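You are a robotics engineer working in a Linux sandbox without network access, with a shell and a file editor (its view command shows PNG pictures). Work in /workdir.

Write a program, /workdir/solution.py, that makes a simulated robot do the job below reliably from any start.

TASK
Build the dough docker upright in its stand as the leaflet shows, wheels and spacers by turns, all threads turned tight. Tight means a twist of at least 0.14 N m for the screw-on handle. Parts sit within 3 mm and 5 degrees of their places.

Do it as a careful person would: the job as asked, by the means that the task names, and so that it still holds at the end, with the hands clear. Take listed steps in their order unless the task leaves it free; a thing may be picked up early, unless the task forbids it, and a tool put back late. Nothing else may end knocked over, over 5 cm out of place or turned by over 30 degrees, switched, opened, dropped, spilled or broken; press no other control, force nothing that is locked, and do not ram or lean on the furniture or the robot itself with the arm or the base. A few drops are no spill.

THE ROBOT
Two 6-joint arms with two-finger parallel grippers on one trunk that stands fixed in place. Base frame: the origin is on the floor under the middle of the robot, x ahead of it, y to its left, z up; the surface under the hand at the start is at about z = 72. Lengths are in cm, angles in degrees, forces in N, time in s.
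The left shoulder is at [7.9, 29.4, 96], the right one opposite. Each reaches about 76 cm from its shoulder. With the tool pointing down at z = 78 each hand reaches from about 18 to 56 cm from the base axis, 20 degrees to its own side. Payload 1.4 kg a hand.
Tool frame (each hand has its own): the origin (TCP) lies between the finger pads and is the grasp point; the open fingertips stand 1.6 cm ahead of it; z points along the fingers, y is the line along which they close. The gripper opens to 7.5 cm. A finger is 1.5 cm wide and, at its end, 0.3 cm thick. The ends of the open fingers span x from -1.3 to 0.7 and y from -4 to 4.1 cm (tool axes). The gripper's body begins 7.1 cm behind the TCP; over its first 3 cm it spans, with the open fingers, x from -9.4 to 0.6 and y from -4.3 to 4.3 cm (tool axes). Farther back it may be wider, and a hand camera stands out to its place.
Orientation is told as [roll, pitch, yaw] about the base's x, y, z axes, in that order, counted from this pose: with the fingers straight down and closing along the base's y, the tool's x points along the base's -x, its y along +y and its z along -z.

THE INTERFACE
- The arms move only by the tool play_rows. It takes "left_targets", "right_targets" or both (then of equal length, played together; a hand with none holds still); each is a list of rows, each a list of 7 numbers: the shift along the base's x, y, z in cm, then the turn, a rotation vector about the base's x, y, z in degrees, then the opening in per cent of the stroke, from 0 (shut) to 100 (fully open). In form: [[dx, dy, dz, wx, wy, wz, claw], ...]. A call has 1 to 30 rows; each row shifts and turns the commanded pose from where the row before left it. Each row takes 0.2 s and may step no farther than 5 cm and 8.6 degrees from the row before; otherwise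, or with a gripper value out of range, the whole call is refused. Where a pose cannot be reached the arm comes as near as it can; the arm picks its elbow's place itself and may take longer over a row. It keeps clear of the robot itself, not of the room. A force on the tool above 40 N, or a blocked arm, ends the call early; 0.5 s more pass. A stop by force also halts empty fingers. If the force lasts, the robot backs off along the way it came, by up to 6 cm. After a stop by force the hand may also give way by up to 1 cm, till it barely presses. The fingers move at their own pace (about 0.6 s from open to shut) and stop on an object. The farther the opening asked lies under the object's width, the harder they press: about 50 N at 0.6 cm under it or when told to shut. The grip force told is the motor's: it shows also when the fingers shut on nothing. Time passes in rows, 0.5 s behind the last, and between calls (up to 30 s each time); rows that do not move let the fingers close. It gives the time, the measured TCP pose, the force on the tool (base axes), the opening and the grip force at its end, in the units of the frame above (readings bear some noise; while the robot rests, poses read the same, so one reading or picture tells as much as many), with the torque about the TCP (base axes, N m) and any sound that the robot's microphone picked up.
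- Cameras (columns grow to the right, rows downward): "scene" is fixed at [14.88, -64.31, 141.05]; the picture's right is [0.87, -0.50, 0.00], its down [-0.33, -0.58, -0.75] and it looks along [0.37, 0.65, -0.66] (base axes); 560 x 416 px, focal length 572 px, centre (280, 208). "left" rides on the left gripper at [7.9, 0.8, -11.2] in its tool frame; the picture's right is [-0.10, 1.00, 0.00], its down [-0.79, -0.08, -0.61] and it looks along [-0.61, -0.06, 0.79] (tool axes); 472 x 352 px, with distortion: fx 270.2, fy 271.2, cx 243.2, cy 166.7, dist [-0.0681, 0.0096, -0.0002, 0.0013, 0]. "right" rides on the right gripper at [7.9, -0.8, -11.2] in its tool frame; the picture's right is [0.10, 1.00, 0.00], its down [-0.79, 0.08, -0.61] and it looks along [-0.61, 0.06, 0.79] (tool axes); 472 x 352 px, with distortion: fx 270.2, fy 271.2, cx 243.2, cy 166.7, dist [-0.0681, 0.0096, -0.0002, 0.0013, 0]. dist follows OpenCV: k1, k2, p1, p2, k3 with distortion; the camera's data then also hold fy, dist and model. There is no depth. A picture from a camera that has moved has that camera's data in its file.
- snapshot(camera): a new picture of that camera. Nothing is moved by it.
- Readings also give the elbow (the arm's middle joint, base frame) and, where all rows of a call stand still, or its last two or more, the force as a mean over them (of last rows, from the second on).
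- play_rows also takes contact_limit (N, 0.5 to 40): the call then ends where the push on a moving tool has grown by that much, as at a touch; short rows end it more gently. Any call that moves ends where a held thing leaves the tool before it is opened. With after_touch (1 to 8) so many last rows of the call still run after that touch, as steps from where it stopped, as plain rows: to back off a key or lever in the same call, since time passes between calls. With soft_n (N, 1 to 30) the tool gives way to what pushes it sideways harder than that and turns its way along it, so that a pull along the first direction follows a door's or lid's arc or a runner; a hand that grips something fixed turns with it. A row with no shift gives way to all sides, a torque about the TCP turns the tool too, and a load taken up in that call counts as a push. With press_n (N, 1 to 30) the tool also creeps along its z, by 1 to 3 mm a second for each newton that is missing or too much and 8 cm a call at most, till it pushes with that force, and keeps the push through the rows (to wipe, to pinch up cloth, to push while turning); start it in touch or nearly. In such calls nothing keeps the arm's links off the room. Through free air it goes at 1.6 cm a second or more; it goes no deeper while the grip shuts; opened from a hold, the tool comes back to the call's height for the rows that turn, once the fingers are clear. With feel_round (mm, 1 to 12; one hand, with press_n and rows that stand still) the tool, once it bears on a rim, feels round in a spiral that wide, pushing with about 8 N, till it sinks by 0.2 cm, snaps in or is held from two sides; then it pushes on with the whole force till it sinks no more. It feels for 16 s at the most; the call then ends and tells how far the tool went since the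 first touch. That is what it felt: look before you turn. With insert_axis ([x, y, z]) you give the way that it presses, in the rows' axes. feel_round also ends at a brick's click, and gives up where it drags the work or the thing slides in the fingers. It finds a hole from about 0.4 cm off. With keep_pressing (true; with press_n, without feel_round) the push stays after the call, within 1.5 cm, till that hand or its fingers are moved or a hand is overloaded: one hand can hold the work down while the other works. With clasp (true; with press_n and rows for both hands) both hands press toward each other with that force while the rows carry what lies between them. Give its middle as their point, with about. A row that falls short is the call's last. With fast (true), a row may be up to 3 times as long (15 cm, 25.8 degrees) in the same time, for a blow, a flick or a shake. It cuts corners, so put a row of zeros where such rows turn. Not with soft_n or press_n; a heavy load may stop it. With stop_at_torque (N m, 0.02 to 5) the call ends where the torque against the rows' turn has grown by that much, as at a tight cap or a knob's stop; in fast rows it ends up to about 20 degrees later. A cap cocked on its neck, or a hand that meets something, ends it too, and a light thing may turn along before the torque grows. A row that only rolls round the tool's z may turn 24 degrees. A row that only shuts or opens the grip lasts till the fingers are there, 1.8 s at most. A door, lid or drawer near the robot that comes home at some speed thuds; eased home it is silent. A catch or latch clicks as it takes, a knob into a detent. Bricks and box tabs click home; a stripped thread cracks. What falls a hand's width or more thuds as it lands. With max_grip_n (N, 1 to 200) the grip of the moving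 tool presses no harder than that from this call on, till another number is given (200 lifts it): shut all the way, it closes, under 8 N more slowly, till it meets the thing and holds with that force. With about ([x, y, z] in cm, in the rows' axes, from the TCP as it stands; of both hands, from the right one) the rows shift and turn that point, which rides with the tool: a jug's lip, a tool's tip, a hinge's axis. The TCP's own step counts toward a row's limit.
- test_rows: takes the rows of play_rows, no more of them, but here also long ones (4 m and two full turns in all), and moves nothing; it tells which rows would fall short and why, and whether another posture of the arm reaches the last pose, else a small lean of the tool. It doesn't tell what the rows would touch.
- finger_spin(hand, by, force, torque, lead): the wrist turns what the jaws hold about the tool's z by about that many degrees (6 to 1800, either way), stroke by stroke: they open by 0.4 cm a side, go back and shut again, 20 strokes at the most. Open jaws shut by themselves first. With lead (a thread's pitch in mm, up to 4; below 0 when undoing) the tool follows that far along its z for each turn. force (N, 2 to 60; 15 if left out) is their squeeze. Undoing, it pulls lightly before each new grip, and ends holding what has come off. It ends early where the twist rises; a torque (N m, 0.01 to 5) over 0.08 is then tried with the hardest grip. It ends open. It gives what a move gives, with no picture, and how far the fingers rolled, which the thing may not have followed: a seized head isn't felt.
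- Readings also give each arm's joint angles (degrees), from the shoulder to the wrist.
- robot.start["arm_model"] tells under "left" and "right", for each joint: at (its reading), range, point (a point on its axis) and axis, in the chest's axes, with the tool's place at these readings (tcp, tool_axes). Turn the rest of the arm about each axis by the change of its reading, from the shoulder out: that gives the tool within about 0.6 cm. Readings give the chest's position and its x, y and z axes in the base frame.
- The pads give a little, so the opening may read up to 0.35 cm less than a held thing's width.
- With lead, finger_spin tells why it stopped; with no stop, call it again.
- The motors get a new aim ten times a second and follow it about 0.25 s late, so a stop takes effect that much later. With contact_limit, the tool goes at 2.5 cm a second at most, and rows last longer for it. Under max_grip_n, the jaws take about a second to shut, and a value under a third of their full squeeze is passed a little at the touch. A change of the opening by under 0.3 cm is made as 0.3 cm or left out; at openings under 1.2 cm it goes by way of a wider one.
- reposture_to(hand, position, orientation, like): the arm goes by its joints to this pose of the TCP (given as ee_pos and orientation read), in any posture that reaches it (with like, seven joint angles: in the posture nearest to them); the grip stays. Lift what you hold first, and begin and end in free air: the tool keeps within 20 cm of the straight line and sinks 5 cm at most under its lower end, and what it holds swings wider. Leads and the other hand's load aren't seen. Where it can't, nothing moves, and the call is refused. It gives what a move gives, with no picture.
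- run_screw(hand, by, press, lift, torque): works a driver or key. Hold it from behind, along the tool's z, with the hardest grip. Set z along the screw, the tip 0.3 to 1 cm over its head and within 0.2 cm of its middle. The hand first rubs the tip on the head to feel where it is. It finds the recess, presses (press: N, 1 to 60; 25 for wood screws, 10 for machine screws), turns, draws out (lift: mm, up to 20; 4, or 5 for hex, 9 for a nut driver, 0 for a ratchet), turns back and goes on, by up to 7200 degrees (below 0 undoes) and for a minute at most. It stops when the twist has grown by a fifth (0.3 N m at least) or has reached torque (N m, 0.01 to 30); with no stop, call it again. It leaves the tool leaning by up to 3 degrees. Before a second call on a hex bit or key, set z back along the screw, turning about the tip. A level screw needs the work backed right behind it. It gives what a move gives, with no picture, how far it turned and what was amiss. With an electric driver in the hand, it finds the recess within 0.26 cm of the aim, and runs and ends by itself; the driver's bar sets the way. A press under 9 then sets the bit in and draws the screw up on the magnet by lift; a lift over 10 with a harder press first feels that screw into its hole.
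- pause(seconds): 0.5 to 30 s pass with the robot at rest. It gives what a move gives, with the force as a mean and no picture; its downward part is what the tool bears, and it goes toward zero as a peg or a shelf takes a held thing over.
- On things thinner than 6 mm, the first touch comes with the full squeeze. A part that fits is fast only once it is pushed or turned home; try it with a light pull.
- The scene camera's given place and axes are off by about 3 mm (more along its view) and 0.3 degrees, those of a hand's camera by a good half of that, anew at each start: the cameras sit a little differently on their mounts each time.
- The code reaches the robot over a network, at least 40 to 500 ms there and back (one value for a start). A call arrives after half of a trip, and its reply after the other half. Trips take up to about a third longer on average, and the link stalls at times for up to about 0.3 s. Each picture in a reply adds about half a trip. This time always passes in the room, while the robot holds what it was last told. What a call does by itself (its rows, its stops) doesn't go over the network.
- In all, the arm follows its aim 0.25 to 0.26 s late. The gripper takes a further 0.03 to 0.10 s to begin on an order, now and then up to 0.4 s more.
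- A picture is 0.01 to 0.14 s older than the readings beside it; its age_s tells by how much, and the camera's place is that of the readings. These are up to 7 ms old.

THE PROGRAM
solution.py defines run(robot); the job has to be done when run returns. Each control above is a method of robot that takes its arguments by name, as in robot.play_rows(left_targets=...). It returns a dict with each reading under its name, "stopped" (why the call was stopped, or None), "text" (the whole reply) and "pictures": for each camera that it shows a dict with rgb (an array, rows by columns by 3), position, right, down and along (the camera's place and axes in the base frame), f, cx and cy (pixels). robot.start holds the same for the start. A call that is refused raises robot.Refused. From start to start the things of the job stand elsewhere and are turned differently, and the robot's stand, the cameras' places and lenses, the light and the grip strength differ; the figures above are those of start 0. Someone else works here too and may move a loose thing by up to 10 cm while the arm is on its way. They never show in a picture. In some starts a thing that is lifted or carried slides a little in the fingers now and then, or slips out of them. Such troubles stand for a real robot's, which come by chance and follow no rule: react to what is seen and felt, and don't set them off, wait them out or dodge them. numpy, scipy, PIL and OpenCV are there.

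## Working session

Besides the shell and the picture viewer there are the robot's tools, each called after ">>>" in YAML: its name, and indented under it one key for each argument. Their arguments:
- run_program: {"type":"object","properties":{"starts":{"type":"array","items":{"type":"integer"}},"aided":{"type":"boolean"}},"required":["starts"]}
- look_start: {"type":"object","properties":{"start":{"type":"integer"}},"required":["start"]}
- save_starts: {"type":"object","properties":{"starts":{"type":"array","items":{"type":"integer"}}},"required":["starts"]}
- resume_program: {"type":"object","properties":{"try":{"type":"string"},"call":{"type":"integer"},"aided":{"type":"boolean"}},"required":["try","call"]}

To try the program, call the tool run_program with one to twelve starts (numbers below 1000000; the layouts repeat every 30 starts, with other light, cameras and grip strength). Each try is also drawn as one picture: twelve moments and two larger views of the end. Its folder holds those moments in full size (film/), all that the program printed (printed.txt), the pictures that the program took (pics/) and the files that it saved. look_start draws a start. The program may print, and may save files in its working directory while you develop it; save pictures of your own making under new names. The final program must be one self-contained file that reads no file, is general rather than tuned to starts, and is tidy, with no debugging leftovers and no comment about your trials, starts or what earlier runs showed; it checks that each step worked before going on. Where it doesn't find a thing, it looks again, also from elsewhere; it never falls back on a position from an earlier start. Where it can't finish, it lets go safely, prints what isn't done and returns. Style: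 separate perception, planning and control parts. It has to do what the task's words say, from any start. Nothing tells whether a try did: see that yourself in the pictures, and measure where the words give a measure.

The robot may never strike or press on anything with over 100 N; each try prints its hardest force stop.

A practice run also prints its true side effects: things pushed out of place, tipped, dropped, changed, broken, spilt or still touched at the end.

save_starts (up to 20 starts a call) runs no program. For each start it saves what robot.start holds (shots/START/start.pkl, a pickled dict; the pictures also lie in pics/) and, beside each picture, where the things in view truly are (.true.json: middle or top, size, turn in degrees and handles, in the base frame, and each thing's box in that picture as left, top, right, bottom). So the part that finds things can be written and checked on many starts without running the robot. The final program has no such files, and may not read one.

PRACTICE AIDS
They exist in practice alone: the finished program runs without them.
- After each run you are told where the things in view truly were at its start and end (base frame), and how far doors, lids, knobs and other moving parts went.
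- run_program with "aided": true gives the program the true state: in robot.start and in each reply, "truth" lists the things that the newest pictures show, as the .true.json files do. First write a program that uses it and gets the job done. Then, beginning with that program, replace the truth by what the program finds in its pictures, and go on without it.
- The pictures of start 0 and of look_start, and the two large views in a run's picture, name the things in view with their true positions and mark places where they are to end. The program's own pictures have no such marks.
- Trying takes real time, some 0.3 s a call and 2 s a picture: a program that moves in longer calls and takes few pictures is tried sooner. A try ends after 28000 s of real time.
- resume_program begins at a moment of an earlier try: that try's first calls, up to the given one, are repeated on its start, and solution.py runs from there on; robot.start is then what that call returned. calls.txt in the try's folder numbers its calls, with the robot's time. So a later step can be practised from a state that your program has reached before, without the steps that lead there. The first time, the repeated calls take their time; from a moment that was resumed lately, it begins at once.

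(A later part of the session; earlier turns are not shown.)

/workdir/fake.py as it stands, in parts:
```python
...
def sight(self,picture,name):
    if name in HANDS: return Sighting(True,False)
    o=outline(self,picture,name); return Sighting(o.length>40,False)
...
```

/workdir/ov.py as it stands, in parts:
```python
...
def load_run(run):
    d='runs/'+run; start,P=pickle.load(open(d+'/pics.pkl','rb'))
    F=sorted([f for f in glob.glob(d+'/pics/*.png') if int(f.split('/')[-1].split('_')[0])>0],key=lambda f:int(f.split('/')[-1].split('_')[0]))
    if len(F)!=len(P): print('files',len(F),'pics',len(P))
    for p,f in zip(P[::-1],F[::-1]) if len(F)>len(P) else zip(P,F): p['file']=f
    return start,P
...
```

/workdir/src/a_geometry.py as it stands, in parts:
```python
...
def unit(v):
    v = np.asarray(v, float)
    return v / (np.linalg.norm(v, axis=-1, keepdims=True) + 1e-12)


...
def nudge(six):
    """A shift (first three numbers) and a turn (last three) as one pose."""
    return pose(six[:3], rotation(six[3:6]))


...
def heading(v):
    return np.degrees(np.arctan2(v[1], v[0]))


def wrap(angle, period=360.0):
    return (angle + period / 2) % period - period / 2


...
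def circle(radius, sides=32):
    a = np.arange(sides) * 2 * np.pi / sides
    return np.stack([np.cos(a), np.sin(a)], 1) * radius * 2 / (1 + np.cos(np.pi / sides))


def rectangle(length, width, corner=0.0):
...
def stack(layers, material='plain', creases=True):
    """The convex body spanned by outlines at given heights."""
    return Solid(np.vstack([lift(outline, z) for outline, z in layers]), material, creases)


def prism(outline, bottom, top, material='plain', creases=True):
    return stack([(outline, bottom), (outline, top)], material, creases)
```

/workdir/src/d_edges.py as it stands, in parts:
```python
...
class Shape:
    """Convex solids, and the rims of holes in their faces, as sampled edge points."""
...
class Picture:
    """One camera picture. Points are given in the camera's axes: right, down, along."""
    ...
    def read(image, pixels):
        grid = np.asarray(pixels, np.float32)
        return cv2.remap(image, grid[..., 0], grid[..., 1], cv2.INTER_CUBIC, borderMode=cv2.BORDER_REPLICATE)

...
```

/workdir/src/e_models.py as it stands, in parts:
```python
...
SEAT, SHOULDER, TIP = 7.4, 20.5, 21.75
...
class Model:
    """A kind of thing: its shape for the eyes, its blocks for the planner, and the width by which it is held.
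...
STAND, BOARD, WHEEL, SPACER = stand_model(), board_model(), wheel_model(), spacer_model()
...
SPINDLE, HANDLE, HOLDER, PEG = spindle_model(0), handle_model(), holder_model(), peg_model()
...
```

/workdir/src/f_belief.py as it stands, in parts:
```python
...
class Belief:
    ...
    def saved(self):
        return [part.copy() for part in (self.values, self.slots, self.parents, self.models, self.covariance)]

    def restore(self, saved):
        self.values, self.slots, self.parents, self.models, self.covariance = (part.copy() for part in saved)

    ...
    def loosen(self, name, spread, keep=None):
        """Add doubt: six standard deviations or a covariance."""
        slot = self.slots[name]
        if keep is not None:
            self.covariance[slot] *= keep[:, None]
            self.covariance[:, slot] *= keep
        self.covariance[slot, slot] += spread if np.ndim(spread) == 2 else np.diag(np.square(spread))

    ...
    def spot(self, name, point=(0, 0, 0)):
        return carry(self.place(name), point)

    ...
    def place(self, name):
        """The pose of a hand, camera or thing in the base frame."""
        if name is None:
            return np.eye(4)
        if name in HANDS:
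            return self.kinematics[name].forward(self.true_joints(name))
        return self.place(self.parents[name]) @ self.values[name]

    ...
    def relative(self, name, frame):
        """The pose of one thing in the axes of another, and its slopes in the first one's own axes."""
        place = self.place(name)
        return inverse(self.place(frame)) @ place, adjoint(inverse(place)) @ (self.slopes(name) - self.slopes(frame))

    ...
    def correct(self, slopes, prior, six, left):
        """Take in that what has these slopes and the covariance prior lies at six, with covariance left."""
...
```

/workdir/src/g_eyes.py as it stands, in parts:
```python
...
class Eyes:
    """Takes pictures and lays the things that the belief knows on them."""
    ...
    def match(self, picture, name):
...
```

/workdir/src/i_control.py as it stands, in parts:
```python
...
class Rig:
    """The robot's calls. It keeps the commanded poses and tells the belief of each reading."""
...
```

```bash
cd /workdir && awk '$1>=438 && $1<=530' runs/021_start3/log.txt | grep -v " see \| find " | cut -c1-170 | head -90
```

```text
 438  608.0   go visit left [ 30.04  33.21 101.01] miss [0.04 0.21 0.01] F [ 0.6 -0.9 -0.2] Tz 0.02 w 6.91
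 438  608.0 STEP spacer 7
 438  608.0 VIEWS spacer
 438  608.0 PICK spacer 3 right cost 5.92 [ 20.04 -28.19  73.51] slope 0 tilt 4 
 439  611.1   go visit left [ 22.95  49.77 101.16] miss [-0.05 -0.23  0.16] F [0.5 0.8 0.1] Tz -0.04 w 6.91
 440  614.7 SAY TEXT right hand out of reach, approached as far as the arm can: row 14 (row 14: the arm would meet the robot's body; short by 1.3 cm and 4.0 degrees)
 440  614.7   go visit right [ 21.09 -27.55  80.51] miss [0.81 0.2  0.72] F [-0.2 -1.1  0.7] Tz -0.04 w 4.18
 440  614.7   NOVISIT right go
 440  614.7 SAY there is no free way to the spacer.
 440  614.7 VIEWS spacer
 440  614.7 PICK spacer 3 right cost 7.43 [ 20.04 -28.19  73.51] slope 0 tilt 4 
 441  615.8   go visit right [ 20.39 -27.74  79.46] miss [ 0.11  0.01 -0.34] F [ 1.3 -0.7  1.9] Tz 0.0 w 4.18
 443  617.7   go straight right [ 20.17 -27.82  78.03] miss [-0.12 -0.16 -0.28] F [-1.8 -0.3  1.5] Tz 0.0 w 4.18
 444  618.8   go straight right [ 20.29 -27.72  76.16] miss [-0.01 -0.06 -0.15] F [-0.1 -1.   1.2] Tz 0.01 w 4.18
 446  620.2   go straight right [ 20.24 -27.65  74.99] miss [-0.05  0.01 -0.13] F [ 0.5 -0.7  1.9] Tz 0.05 w 4.18
 447  621.1   go trim right [ 20.18 -27.66  74.77] miss [-0.1  -0.03 -0.04] F [-0.3 -1.6  2.1] Tz 0.06 w 4.18
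 449  622.8   grip right True 2.29
 450  624.4   go straight right [ 20.14 -27.68  79.65] miss [ 0.    0.01 -0.08] F [ 0.6 -1.1 -3.6] Tz 0.05 w 2.29
 451  624.4 HELD spacer 3 [-0.11  0.03  0.01  1.21 -1.81  0.3 ] [-1.98  0.22  0.25  2.88  2.46  3.95]
 451  624.4 PRESENT
 453  634.6   go visit right [ 37.85  -1.29 100.29] miss [-0.23  0.01  0.63] F [1.9 1.  1.1] Tz 0.06 w 2.29
 455  640.7   go visit left [40.55  7.51 95.38] miss [ 0.05 -0.17 -0.04] F [-1.8 -0.5 -0.7] Tz 0.01 w 7.5
 456  640.7 ENGAGE
 457  642.6   go straight right [37.73 -1.3  97.13] miss [-0.16 -0.04 -0.04] F [2.1 1.8 1.5] Tz 0.04 w 2.29
 458  643.5   go trim right [37.72 -1.32 97.08] miss [-0.19 -0.05 -0.04] F [-1.8 -1.1 -0.9] Tz 0.05 w 2.29
 459  644.5   go trim right [37.95 -1.26 97.09] miss [0.03 0.01 0.01] F [-1.9 -1.6 -0.4] Tz 0.01 w 2.29
 461  644.5  OFF align [0.12 0.11 0.41] tilt 0.3 yaw 39.9 [0.12 0.09 0.09]
 462  646.3   go trim right [37.52 -1.54 96.94] miss [-0.36 -0.33 -0.15] F [-3.6 -3.5 -1.3] Tz -0.02 w 2.29
 463  647.2   go trim right [37.63 -1.17 97.16] miss [-0.25  0.06  0.05] F [3.2 1.8 1.1] Tz 0.04 w 2.29
 464  648.1   go trim right [37.85 -1.11 97.14] miss [-0.03  0.12  0.03] F [3.3 2.1 1.4] Tz 0.01 w 2.29
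 465  649.0   go trim right [37.64 -1.3  97.04] miss [-0.24 -0.07 -0.06] F [-0.1 -1.  -1.7] Tz 0.02 w 2.29
 466  649.9   go trim right [37.73 -1.32 97.03] miss [-0.15 -0.1  -0.01] F [ 1.6 -0.1  0.1] Tz 0.03 w 2.29
 467  650.9   go trim right [37.92 -1.21 97.05] miss [0.04 0.02 0.  ] F [-1.6 -0.1 -1.3] Tz 0.02 w 2.29
 469  650.9  OFF align [0.22 0.13 0.45] tilt 0.6 yaw 39.5 [0.05 0.06 0.08]
 470  652.8   go trim right [37.64 -1.28 97.14] miss [-0.23 -0.13 -0.  ] F [2.6 2.  0.6] Tz -0.01 w 2.29
 471  653.7   go trim right [37.89 -1.22 97.13] miss [ 0.03 -0.05 -0.02] F [-0.3  0.3 -0.7] Tz -0.04 w 2.29
 473  653.7  OFF align [0.08 0.14 0.4 ] tilt 0.8 yaw 39.2 [0.05 0.05 0.08]
 474  655.5   go trim right [37.59 -1.34 97.04] miss [-0.26 -0.19 -0.05] F [ 2.1  0.5 -1. ] Tz 0.04 w 2.29
 475  656.5   go trim right [37.88 -1.17 97.16] miss [ 0.04 -0.02  0.09] F [3.7 1.6 1.3] Tz 0.08 w 2.29
 477  656.5  OFF align [0.19 0.1  0.42] tilt 0.7 yaw 39.1 [0.05 0.05 0.08]
 478  658.4   go trim right [37.52 -1.33 97.19] miss [-0.32 -0.18  0.06] F [ 1.4  2.3 -0.8] Tz 0.0 w 2.29
 479  659.3   go trim right [37.71 -1.27 97.17] miss [-0.12 -0.12 -0.04] F [ 0.6 -0.5 -0.9] Tz 0.01 w 2.29
 480  660.1   go trim right [37.88 -1.26 97.23] miss [ 0.03 -0.08  0.05] F [ 2.8  2.9 -0.6] Tz -0.08 w 2.29
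 481  661.1   go trim right [37.78 -0.87 97.26] miss [-0.05  0.31  0.12] F [-2.9 -2.2 -0.6] Tz -0.01 w 2.29
 482  662.0   go trim right [37.67 -1.13 97.14] miss [-0.16  0.03 -0.01] F [-2.4 -2.1 -1. ] Tz 0.01 w 2.29
 483  662.9   go trim right [37.77 -1.08 97.18] miss [-0.06  0.07  0.06] F [1.9 1.2 0.7] Tz 0.01 w 2.29
 484  663.8   go trim right [37.87 -1.22 97.07] miss [ 0.05 -0.07 -0.08] F [1.1 0.8 0.8] Tz 0.02 w 2.29
 485  664.7   go trim right [37.74 -1.04 97.1 ] miss [-0.09  0.12  0.01] F [-3.8 -1.8 -1.9] Tz -0.03 w 2.29
 487  664.7  OFF align [-0.13  0.32  0.45] tilt 1.3 yaw 39.3 [0.11 0.08 0.09]
 488  667.4   go lower right [37.71 -0.78 96.73] miss [-0.02  0.04  0.76] F [-1.4 -0.8  1.5] Tz 0.05 w 2.29
 490  667.4  OFF engage [-0.13  0.44  0.1 ] tilt 0.9 yaw 39.3 [0.14 0.1  0.09]
 491  669.2   go straight right [37.7  -1.34 97.42] miss [-0.11 -0.25 -0.31] F [ 4.3  3.1 -0.1] Tz 0.03 w 2.29
 493  669.2  OFF engage [-0.18  0.12  0.79] tilt 0.9 yaw 38.9 [0.07 0.07 0.07]
 494  671.2   go straight right [37.81 -0.94 97.63] miss [0.   0.12 0.39] F [1.5 0.9 0.4] Tz -0.05 w 2.29
 495  672.1   go trim right [37.67 -1.3  97.16] miss [-0.14 -0.25 -0.03] F [-2.3 -0.9 -0.3] Tz 0.02 w 2.29
 496  673.0   go trim right [37.8  -0.85 97.12] miss [-0.01  0.22 -0.11] F [-3.9 -2.5 -2. ] Tz -0.01 w 2.29
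 497  673.9   go trim right [37.93 -1.08 97.22] miss [ 0.12 -0.02  0.03] F [ 1.8  1.2 -0.7] Tz -0.02 w 2.29
 498  674.8   go trim right [37.6  -0.94 97.27] miss [-0.23  0.13  0.03] F [-1.9 -1.3 -1.2] Tz -0.03 w 2.29
 499  675.7   go trim right [37.84 -1.11 97.26] miss [ 0.03 -0.06  0.05] F [1.8 1.5 0.2] Tz -0.03 w 2.29
 500  676.6   go trim right [37.73 -0.91 97.18] miss [-0.08  0.16  0.  ] F [-1.2 -0.8 -0.6] Tz 0.0 w 2.29
 501  677.6   go trim right [37.86 -1.09 97.11] miss [ 0.03 -0.04 -0.02] F [-2.8 -1.2 -0.4] Tz 0.03 w 2.29
 503  677.6  OFF align [0.26 0.08 0.4 ] tilt 0.2 yaw 39.3 [0.06 0.06 0.08]
 504  679.5   go trim right [37.38 -1.17 97.14] miss [-0.41 -0.09 -0.  ] F [-0.3 -0.2 -0.4] Tz 0.0 w 2.29
 505  680.4   go trim right [37.86 -1.03 97.12] miss [ 0.08  0.06 -0.01] F [-2.4 -2.4 -1.7] Tz 0.04 w 2.29
 506  681.3   go trim right [37.78 -1.17 97.08] miss [ 0.   -0.09 -0.02] F [-2.2 -1.3 -0.7] Tz -0.01 w 2.29
 507  682.2   go trim right [37.61 -0.97 97.17] miss [-0.17  0.11  0.07] F [-3.5 -1.9 -1.2] Tz 0.03 w 2.29
 508  683.2   go trim right [37.74 -1.1  97.11] miss [-0.05 -0.02 -0.01] F [0.  0.  0.4] Tz 0.01 w 2.29
 510  683.2  OFF align [0.26 0.01 0.39] tilt 0.8 yaw 39.2 [0.09 0.1  0.09]
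 511  685.0   go trim right [37.23 -1.18 97.05] miss [-0.31 -0.2  -0.1 ] F [ 0.5 -0.6  0.8] Tz 0.0 w 2.29
 512  685.9   go trim right [37.56 -1.03 97.02] miss [ 0.04 -0.06 -0.06] F [-0.2 -0.2  0.3] Tz -0.02 w 2.29
 514  685.9  OFF align [-0.12  0.13  0.3 ] tilt 0.9 yaw 39.5 [0.11 0.09 0.09]
 515  687.7   go trim right [37.62 -1.18 96.93] miss [-0.05 -0.12 -0.05] F [2.2 0.7 0.5] Tz 0.04 w 2.29
 516  688.6   go trim right [37.61 -1.03 96.94] miss [-0.06  0.03 -0.03] F [0.7 1.3 1.3] Tz 0.02 w 2.29
 517  689.6   go trim right [37.67 -1.03 97.01] miss [ 0.02  0.06 -0.02] F [ 0.  -0.9 -1.4] Tz 0.02 w 2.29
 519  689.6  OFF align [-0.04  0.13  0.27] tilt 0.6 yaw 39.6 [0.12 0.09 0.09]
 520  691.3   go trim right [37.47 -1.2  97.04] miss [-0.23 -0.13  0.08] F [-1.  -1.1 -0.3] Tz -0.03 w 2.29
 521  692.2   go trim right [37.68 -1.13 97.02] miss [-0.03 -0.05 -0.03] F [2.9 1.8 0.9] Tz 0.02 w 2.29
 522  693.1   go trim right [37.73 -1.03 97.26] miss [0.02 0.04 0.23] F [5.  2.3 0.9] Tz -0.01 w 2.29
 523  694.0   go trim right [37.54 -1.06 97.12] miss [-0.15 -0.01  0.11] F [-1.3 -1.4  0.5] Tz 0.01 w 2.29
 524  695.0   go trim right [37.8  -1.09 97.06] miss [ 0.1  -0.01  0.05] F [-0.8 -0.9  0.6] Tz 0.02 w 2.29
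 525  696.0   go trim right [37.46 -1.03 97.09] miss [-0.25  0.05  0.02] F [-4.7 -2.4 -1.6] Tz -0.06 w 2.29
 526  697.0   go trim right [37.59 -1.06 97.04] miss [-0.11  0.01 -0.01] F [2.3 1.7 1.4] Tz 0.04 w 2.29
 527  698.1   go trim right [37.94 -1.15 96.99] miss [ 0.24 -0.08 -0.04] F [-3.9 -1.4 -2.4] Tz -0.02 w 2.29
 529  698.1  OFF align [0.35 0.24 0.44] tilt 0.6 yaw 39.4 [0.06 0.06 0.08]
 530  700.8   go lower right [38.09 -0.8  96.8 ] miss [0.04 0.06 0.83] F [-2.1 -2.2  3.3] Tz -0.02 w 2.29
```

```bash
cd /workdir && awk '$1>=703 && $1<=745' runs/021_start14/log.txt | grep -v " find \|go trim" | cut -c1-170 | head -90
```

```text
 703 1100.6   go visit left [ 30.37  33.61 100.6 ] miss [ 0.37  0.61 -0.4 ] F [ 2.8 -0.6  1.4] Tz 0.01 w 6.89
 703 1100.6 STEP spacer 7
 703 1100.6 VIEWS spacer
 703 1100.6 PICK spacer 2 right cost 7.25 [ 27.44 -28.48  73.52] slope 0 tilt 4 
 704 1104.0   go visit left [ 23.25  50.83 100.64] miss [ 0.25  0.83 -0.36] F [-1.2 -0.3  0.4] Tz -0.02 w 6.89
 705 1110.5   go visit right [ 27.02 -28.78  79.65] miss [-0.2   0.15 -0.14] F [ 1.2 -0.8 -0.1] Tz 0.03 w 4.17
 706 1110.5    see right board 0 ok 0.96 len 216 share 0.24 surp 2 [-0.03  0.05 -0.14  0.11  0.22 -0.18]
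 706 1110.5    see right spacer 2 ok 0.89 len 207 share 1.00 surp 2 [ 0.06 -0.02  0.05 -0.02  0.2  -0.05]
 706 1110.5    see right handle ok 0.75/0.77 len 403 share 1.00 surp 0 [-0.03  0.05 -0.12 -1.86 -0.26  0.04]
 707 1113.6   go straight right [ 27.2  -28.95  78.2 ] miss [-0.05 -0.   -0.1 ] F [0.1 2.  1.8] Tz 0.01 w 4.17
 708 1115.0   go straight right [ 27.24 -28.99  76.32] miss [-0.01 -0.04  0.02] F [0.5 0.7 2.4] Tz 0.01 w 4.17
 709 1115.0    see right spacer 2 ok 0.87 len 243 share 1.00 surp 5 [-0.01  0.11 -0.05 -0.27  0.24  0.16]
 710 1116.9   go straight right [ 27.33 -29.    75.07] miss [ 0.06 -0.07 -0.02] F [-0.7  0.1  2.5] Tz 0.01 w 4.17
 714 1120.6    see right spacer 2 ok 0.88 len 263 share 0.99 surp 5 [ 0.06  0.09 -0.01 -0.32  0.13  0.19]
 715 1123.3   grip right True 2.2
 716 1125.1   go straight right [ 27.31 -28.9   79.67] miss [ 0.07  0.01 -0.14] F [-0.2 -0.2 -2.4] Tz -0.01 w 2.2
 717 1125.1    see right spacer 2 ok 0.82 len 222 share 0.82 surp 2 [-0.05 -0.02 -0.1  -2.42  0.09 -0.04]
 717 1125.1 HELD spacer 2 [ 0.02 -0.03  0.09 -1.29 -2.77 -0.23] [-0.15 -0.65 -0.14 -1.24 -0.3   0.08]
 717 1125.1 PRESENT
 719 1138.5   go visit right [35.82 -5.37 99.8 ] miss [-0.19 -0.04 -0.03] F [-2.3 -3.5 -1.9] Tz -0.04 w 2.2
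 720 1138.5    see right spacer 2 ok 0.71/0.74 len 210 share 0.76 surp 1 [-0.05 -0.1  -0.25  3.27 -0.45 -0.  ]
 720 1138.5    see right spindle ok 0.54/0.58 len 106 share 0.62 surp 2 [ 0.34 -0.18  0.19  0.39 -1.11 -0.47]
 721 1145.0   go visit left [31.76  7.81 95.41] miss [-0.47  0.07  0.26] F [4.4 0.  1.6] Tz 0.02 w 7.49
 722 1145.0    see left spindle ok 0.79 len 201 share 0.46 surp 1 [ 0.21  0.05  0.14 -0.15 -0.21  0.44]
 722 1145.0    see left spacer 2 NO 0.45/0.56 len 93 share 0.85 surp 1 [ 0.14  0.17 -0.21  4.35 -4.23  0.13]
 723 1149.2   go visit left [24.69  9.9  99.68] miss [-0.26  0.52 -0.09] F [ 1.9 -0.9 -0.2] Tz -0.05 w 7.49
 724 1149.2    see left spindle ok 0.69/0.70 len 245 share 0.73 surp 1 [ 0.13  0.06 -0.05  0.98  1.11  0.19]
 724 1149.2    see left spacer 2 NO 0.62 len 39 share 0.69 surp 3 [-0.11  0.11 -0.11  0.03 -0.7   0.31]
 725 1151.9   go visit left [25.33  8.97 98.19] miss [-0.11  0.22  0.2 ] F [ 1.  -0.1  0.5] Tz -0.05 w 7.49
 726 1151.9    see left spindle ok 0.81 len 211 share 0.59 surp 0 [ 0.06 -0.01  0.13 -0.19 -0.05  0.08]
 726 1151.9    see left spacer 2 NO 0.61 len 38 share 0.68 surp 1 [ 0.01 -0.01 -0.16  0.25 -0.51 -0.03]
 726 1151.9 SAY the spacer and its seat cannot be seen together.
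 726 1151.9 PRESENT
 727 1158.5   go visit left [ 23.82  51.31 100.37] miss [ 0.82  1.31 -0.63] F [ 0.2 -0.6 -0.6] Tz 0.03 w 7.49
 728 1159.7   go visit right [ 35.97  -5.34 100.01] miss [-0.1  -0.    0.09] F [-4.  -5.  -2.1] Tz -0.02 w 2.17
 729 1159.7    see right spacer 2 ok 0.74/0.75 len 220 share 0.79 surp 0 [ 0.   -0.   -0.06  0.92  1.38 -0.42]
 729 1159.7    see right spindle ok 0.63/0.61 len 68 share 0.46 surp 6 [-0.39 -0.22 -0.02 -0.24  0.17  0.01]
 730 1166.0   go visit left [31.96  7.65 94.95] miss [-0.27 -0.12 -0.2 ] F [ 1.5 -1.2  2.3] Tz 0.09 w 7.49
 731 1166.0    see left spindle ok 0.78 len 213 share 0.48 surp 0 [ 0.09  0.    0.1  -0.12 -0.29  0.24]
 731 1166.0    see left spacer 2 NO 0.48/0.53 len 95 share 0.87 surp 2 [ 0.09 -0.12 -0.19  2.02 -4.86  0.03]
 732 1170.2   go visit left [24.7   9.85 99.35] miss [-0.24  0.45 -0.41] F [ 1.4  0.  -1.5] Tz -0.08 w 7.49
 733 1170.2    see left spindle ok 0.66/0.66 len 252 share 0.74 surp 1 [ 0.01  0.09  0.05  0.31  0.52 -0.85]
 733 1170.2    see left spacer 2 NO 0.79 len 33 share 0.58 surp 2 [-0.02 -0.01 -0.25 -0.33  0.18  0.  ]
 734 1172.2   go visit left [25.58  8.51 99.54] miss [-0.06 -0.01 -0.01] F [ 0.   1.9 -1.5] Tz -0.07 w 7.49
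 735 1172.2    see left spindle ok 0.67/0.69 len 235 share 0.67 surp 1 [-0.05  0.08 -0.12  1.27  1.12  0.58]
 735 1172.2    see left spacer 2 NO 0.70 len 32 share 0.54 surp 1 [-0.02 -0.01 -0.09  0.04 -0.43  0.04]
 735 1172.2 SAY the spacer and its seat cannot be seen together.
 735 1172.2 LAY_DOWN right spacer 2
 736 1179.9   go visit left [ 23.72  51.14 100.38] miss [ 0.72  1.14 -0.62] F [-3.7 -2.5 -2.8] Tz -0.04 w 7.49
 737 1187.2   go visit right [ 36.41 -17.8   80.01] miss [-0.08 -0.01  0.02] F [ 2.7  1.6 -0.9] Tz 0.05 w 2.17
 738 1187.2    see right stand ok 0.72/0.72 len 828 share 0.64 surp 8 [-0.18 -0.05  0.3  -0.6  -0.03  0.09]
 738 1187.2    see right board 0 ok 0.97 len 219 share 0.25 surp 2 [-0.06  0.01 -0.08  0.26  0.14 -0.29]
 738 1187.2    see right board 1 NO 0.43 len 50 share 0.08 surp 1 [ 0.06 -0.09  0.06  0.01 -0.08 -0.06]
 738 1187.2    see right spindle ok 0.65/0.65 len 231 share 0.32 surp 0 [-0.02 -0.01  0.    0.03  0.45 -0.62]
 738 1187.2    see right spacer 2 ok 0.86 len 220 share 0.81 surp 1 [-0.   -0.   -0.02  0.22  0.38 -0.11]
 739 1190.7   go straight right [ 36.47 -17.92  75.61] miss [-0.02 -0.11  0.22] F [0.5 0.5 1.1] Tz -0.01 w 2.17
 740 1192.4   go lower right [ 35.98 -18.21  74.95] miss [ 0.04 -0.08  0.17] F [-1.2  1.2  4.4] Tz -0.01 w 2.13
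 742 1195.6   go straight right [ 35.84 -18.22  79.73] miss [-0.07  0.01 -0.16] F [-0.2 -0.7 -1.8] Tz -0.02 w 4.34
 743 1195.6    see right stand ok 0.72/0.74 len 759 share 0.59 surp 10 [-0.16 -0.14  0.44 -0.35 -0.58  0.37]
 743 1195.6    see right board 0 ok 0.98 len 216 share 0.24 surp 4 [-0.05  0.04 -0.1   0.22  0.26 -0.21]
 743 1195.6    see right board 1 NO 0.48 len 42 share 0.07 surp 1 [ 0.    0.01  0.05 -0.05 -0.14  0.06]
 743 1195.6    see right spindle ok 0.68/0.67 len 222 share 0.31 surp 1 [-0.01  0.   -0.    0.03  0.18  0.04]
 743 1195.6    see right spacer 2 ok 0.77 len 206 share 1.00 surp 0 [ 0.01  0.02  0.03 -0.23  0.06  0.02]
 743 1195.6    see right handle ok 0.92 len 45 share 0.10 surp 1 [ 0.01 -0.01 -0.04 -0.11 -0.05 -0.04]
 743 1195.6 VIEWS spacer
 743 1195.6 PICK spacer 2 right cost 0.06 [ 35.41 -18.47  73.53] slope 0 tilt 31 
 744 1198.8   go visit left [ 23.65  50.53 100.16] miss [ 0.65  0.54 -0.84] F [ 0.6  0.8 -0.5] Tz -0.03 w 7.49
 745 1202.8   go visit right [ 34.85 -18.64  80.1 ] miss [-0.09  0.03  0.21] F [ 1.4  1.2 -0.8] Tz -0.03 w 4.34
```

```bash
cd /workdir && cat > rp.py <<'E'
"""replay helpers: eyes_at(run,p) gives (eyes,picture) with the belief as it was before that picture"""
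exec(open('ov.py').read().split("if __name__")[0])
import types
NAMED={'STAND':STAND,'BOARD':BOARD,'WHEEL':WHEEL,'SPACER':SPACER,'SPINDLE':SPINDLE,'HANDLE':HANDLE,'HOLDER':HOLDER,'PEG':PEG}
_SM=functools.lru_cache(None)(spindle_model)
def eyes_at(start,p):
    rig=Rig(types.SimpleNamespace(start=start)); eyes=Eyes(rig); st=pickle.loads(p['belief']); B=rig.belief
    B.__dict__.update(st['d']); B.covariance=np.float64(B.covariance); B.models={n:NAMED[k] if k in NAMED else _SM(k) for n,k in st['models'].items()}
    rig.openings.update(p['openings']); pic=Picture({**p['data'],'rgb':cv2.imread(p['file'])[:,:,::-1]}); pic.camera=p['camera']+' camera'
    return eyes,pic
def true_in(p,word): return [x for x in p['truth'] or () if x['name'].endswith(word)]
E
cat > t2.py <<'E'
exec(open('rp.py').read())
def model(r,b,w=2.4,top=7.05):
    grip=stack([(rectangle(w-2*b,w-2*b,max(r-b,.02)),0),(rectangle(w,w,r),b+1e-3),(rectangle(w,w,r),top-b),(rectangle(w-2*b,w-2*b,max(r-b,.02)),top+1e-3)],'wood',False)
    return Model('spindle',Shape([grip,prism(circle(1.15),top,SEAT),prism(circle(.4),SHOULDER-.1,TIP),prism(circle(.5),SEAT,SHOULDER)]),[],TIP,1,[2])
data=[]
for run in ['021_start6','021_start1','021_start3','021_start14']:
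    st,P=load_run(run)
    Q=[p for p in P if [m[0] for m in p['marks']]==['stand','spindle'] and 44<p['n']<120][:12:3]
    for p in Q:
        eyes,pic=eyes_at(st,p); eyes.sight(pic,'stand'); data.append((run,p,eyes,pic,eyes.belief.saved()))
for r,b,top in [(.3,0,7.05),(.2,0,7.05),(.1,0,7.05),(.3,.17,7.05),(.2,.12,7.05),(.15,.09,7.05),(.2,.12,7.0),(.15,.09,7.0),(.25,.15,7.0)]:
    M=model(r,b,top=top); out=[]
    for run,p,eyes,pic,sv in data:
        B=eyes.belief; B.restore(sv); B.models['spindle']=M; B.loosen('spindle',[.3,.3,.1,0,0,5]); m=eyes.match(pic,'spindle'); B.correct(m.slopes,m.prior,m.nudge,m.covariance)
        ty=true_in(p,'spindle')[0]['yaw']-true_in(p,'stand')[0]['yaw']
        rel=B.relative('spindle','stand')[0]; t=np.array(true_in(p,'spindle')[0]['centre'])-true_in(p,'stand')[0]['centre']
        e=B.spot('spindle',[0,0,TIP/2])-B.spot('stand',[0,0,2.6])-t
        out.append([m.support,wrap(heading(rel[:3,0])-ty,90),m.nudge[:3]@(B.place('spindle')[:3,:3].T@unit((B.spot('spindle')-B.spot(pic.camera))*[1,1,0])),e[2]])
    o=np.array(out).reshape(4,-1,4).mean(1); print(r,b,top,'sup',o[:,0],'yaw',o[:,1],'depth',o[:,2],'z',o[:,3])
E
python3 t2.py
```

```text
0.3 0 7.05 sup [0.82 0.85 0.87 0.8 ] yaw [6.98 0.99 2.4  0.27] depth [-0.17 -0.1  -0.01 -0.04] z [ 0.19 -0.06  0.15  0.09]
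0.2 0 7.05 sup [0.83 0.85 0.86 0.81] yaw [ 3.81  2.82 -0.95  4.94] depth [0.14 0.27 0.38 0.07] z [ 0.15 -0.04  0.1   0.08]
0.1 0 7.05 sup [0.82 0.84 0.85 0.8 ] yaw [-0.54  7.02 -7.73  8.69] depth [0.33 0.31 0.56 0.14] z [ 0.12 -0.04  0.1   0.08]
0.3 0.17 7.05 sup [0.84 0.87 0.88 0.82] yaw [ 6.64 -0.1   2.16  1.73] depth [-0.22  0.    0.01 -0.17] z [ 0.16 -0.04  0.1   0.08]
0.2 0.12 7.05 sup [0.84 0.86 0.88 0.82] yaw [ 3.22  3.92 -2.8   5.91] depth [ 0.09  0.16  0.32 -0.03] z [ 0.13 -0.05  0.09  0.07]
0.15 0.09 7.05 sup [0.84 0.86 0.87 0.81] yaw [ 0.85  5.74 -4.91  7.74] depth [0.18 0.22 0.49 0.03] z [ 0.13 -0.04  0.1   0.08]
0.2 0.12 7.0 sup [0.83 0.86 0.88 0.82] yaw [ 2.42  4.37 -2.97  6.85] depth [ 0.07  0.11  0.32 -0.13] z [ 0.14 -0.02  0.13  0.1 ]
0.15 0.09 7.0 sup [0.83 0.86 0.88 0.81] yaw [ 0.7   6.16 -6.2   8.5 ] depth [ 0.2   0.17  0.4  -0.07] z [ 0.14 -0.02  0.13  0.1 ]
0.25 0.15 7.0 sup [0.84 0.87 0.89 0.82] yaw [ 3.45  2.69 -0.35  4.98] depth [-0.13  0.02  0.13 -0.2 ] z [ 0.18 -0.02  0.12  0.1 ]
```

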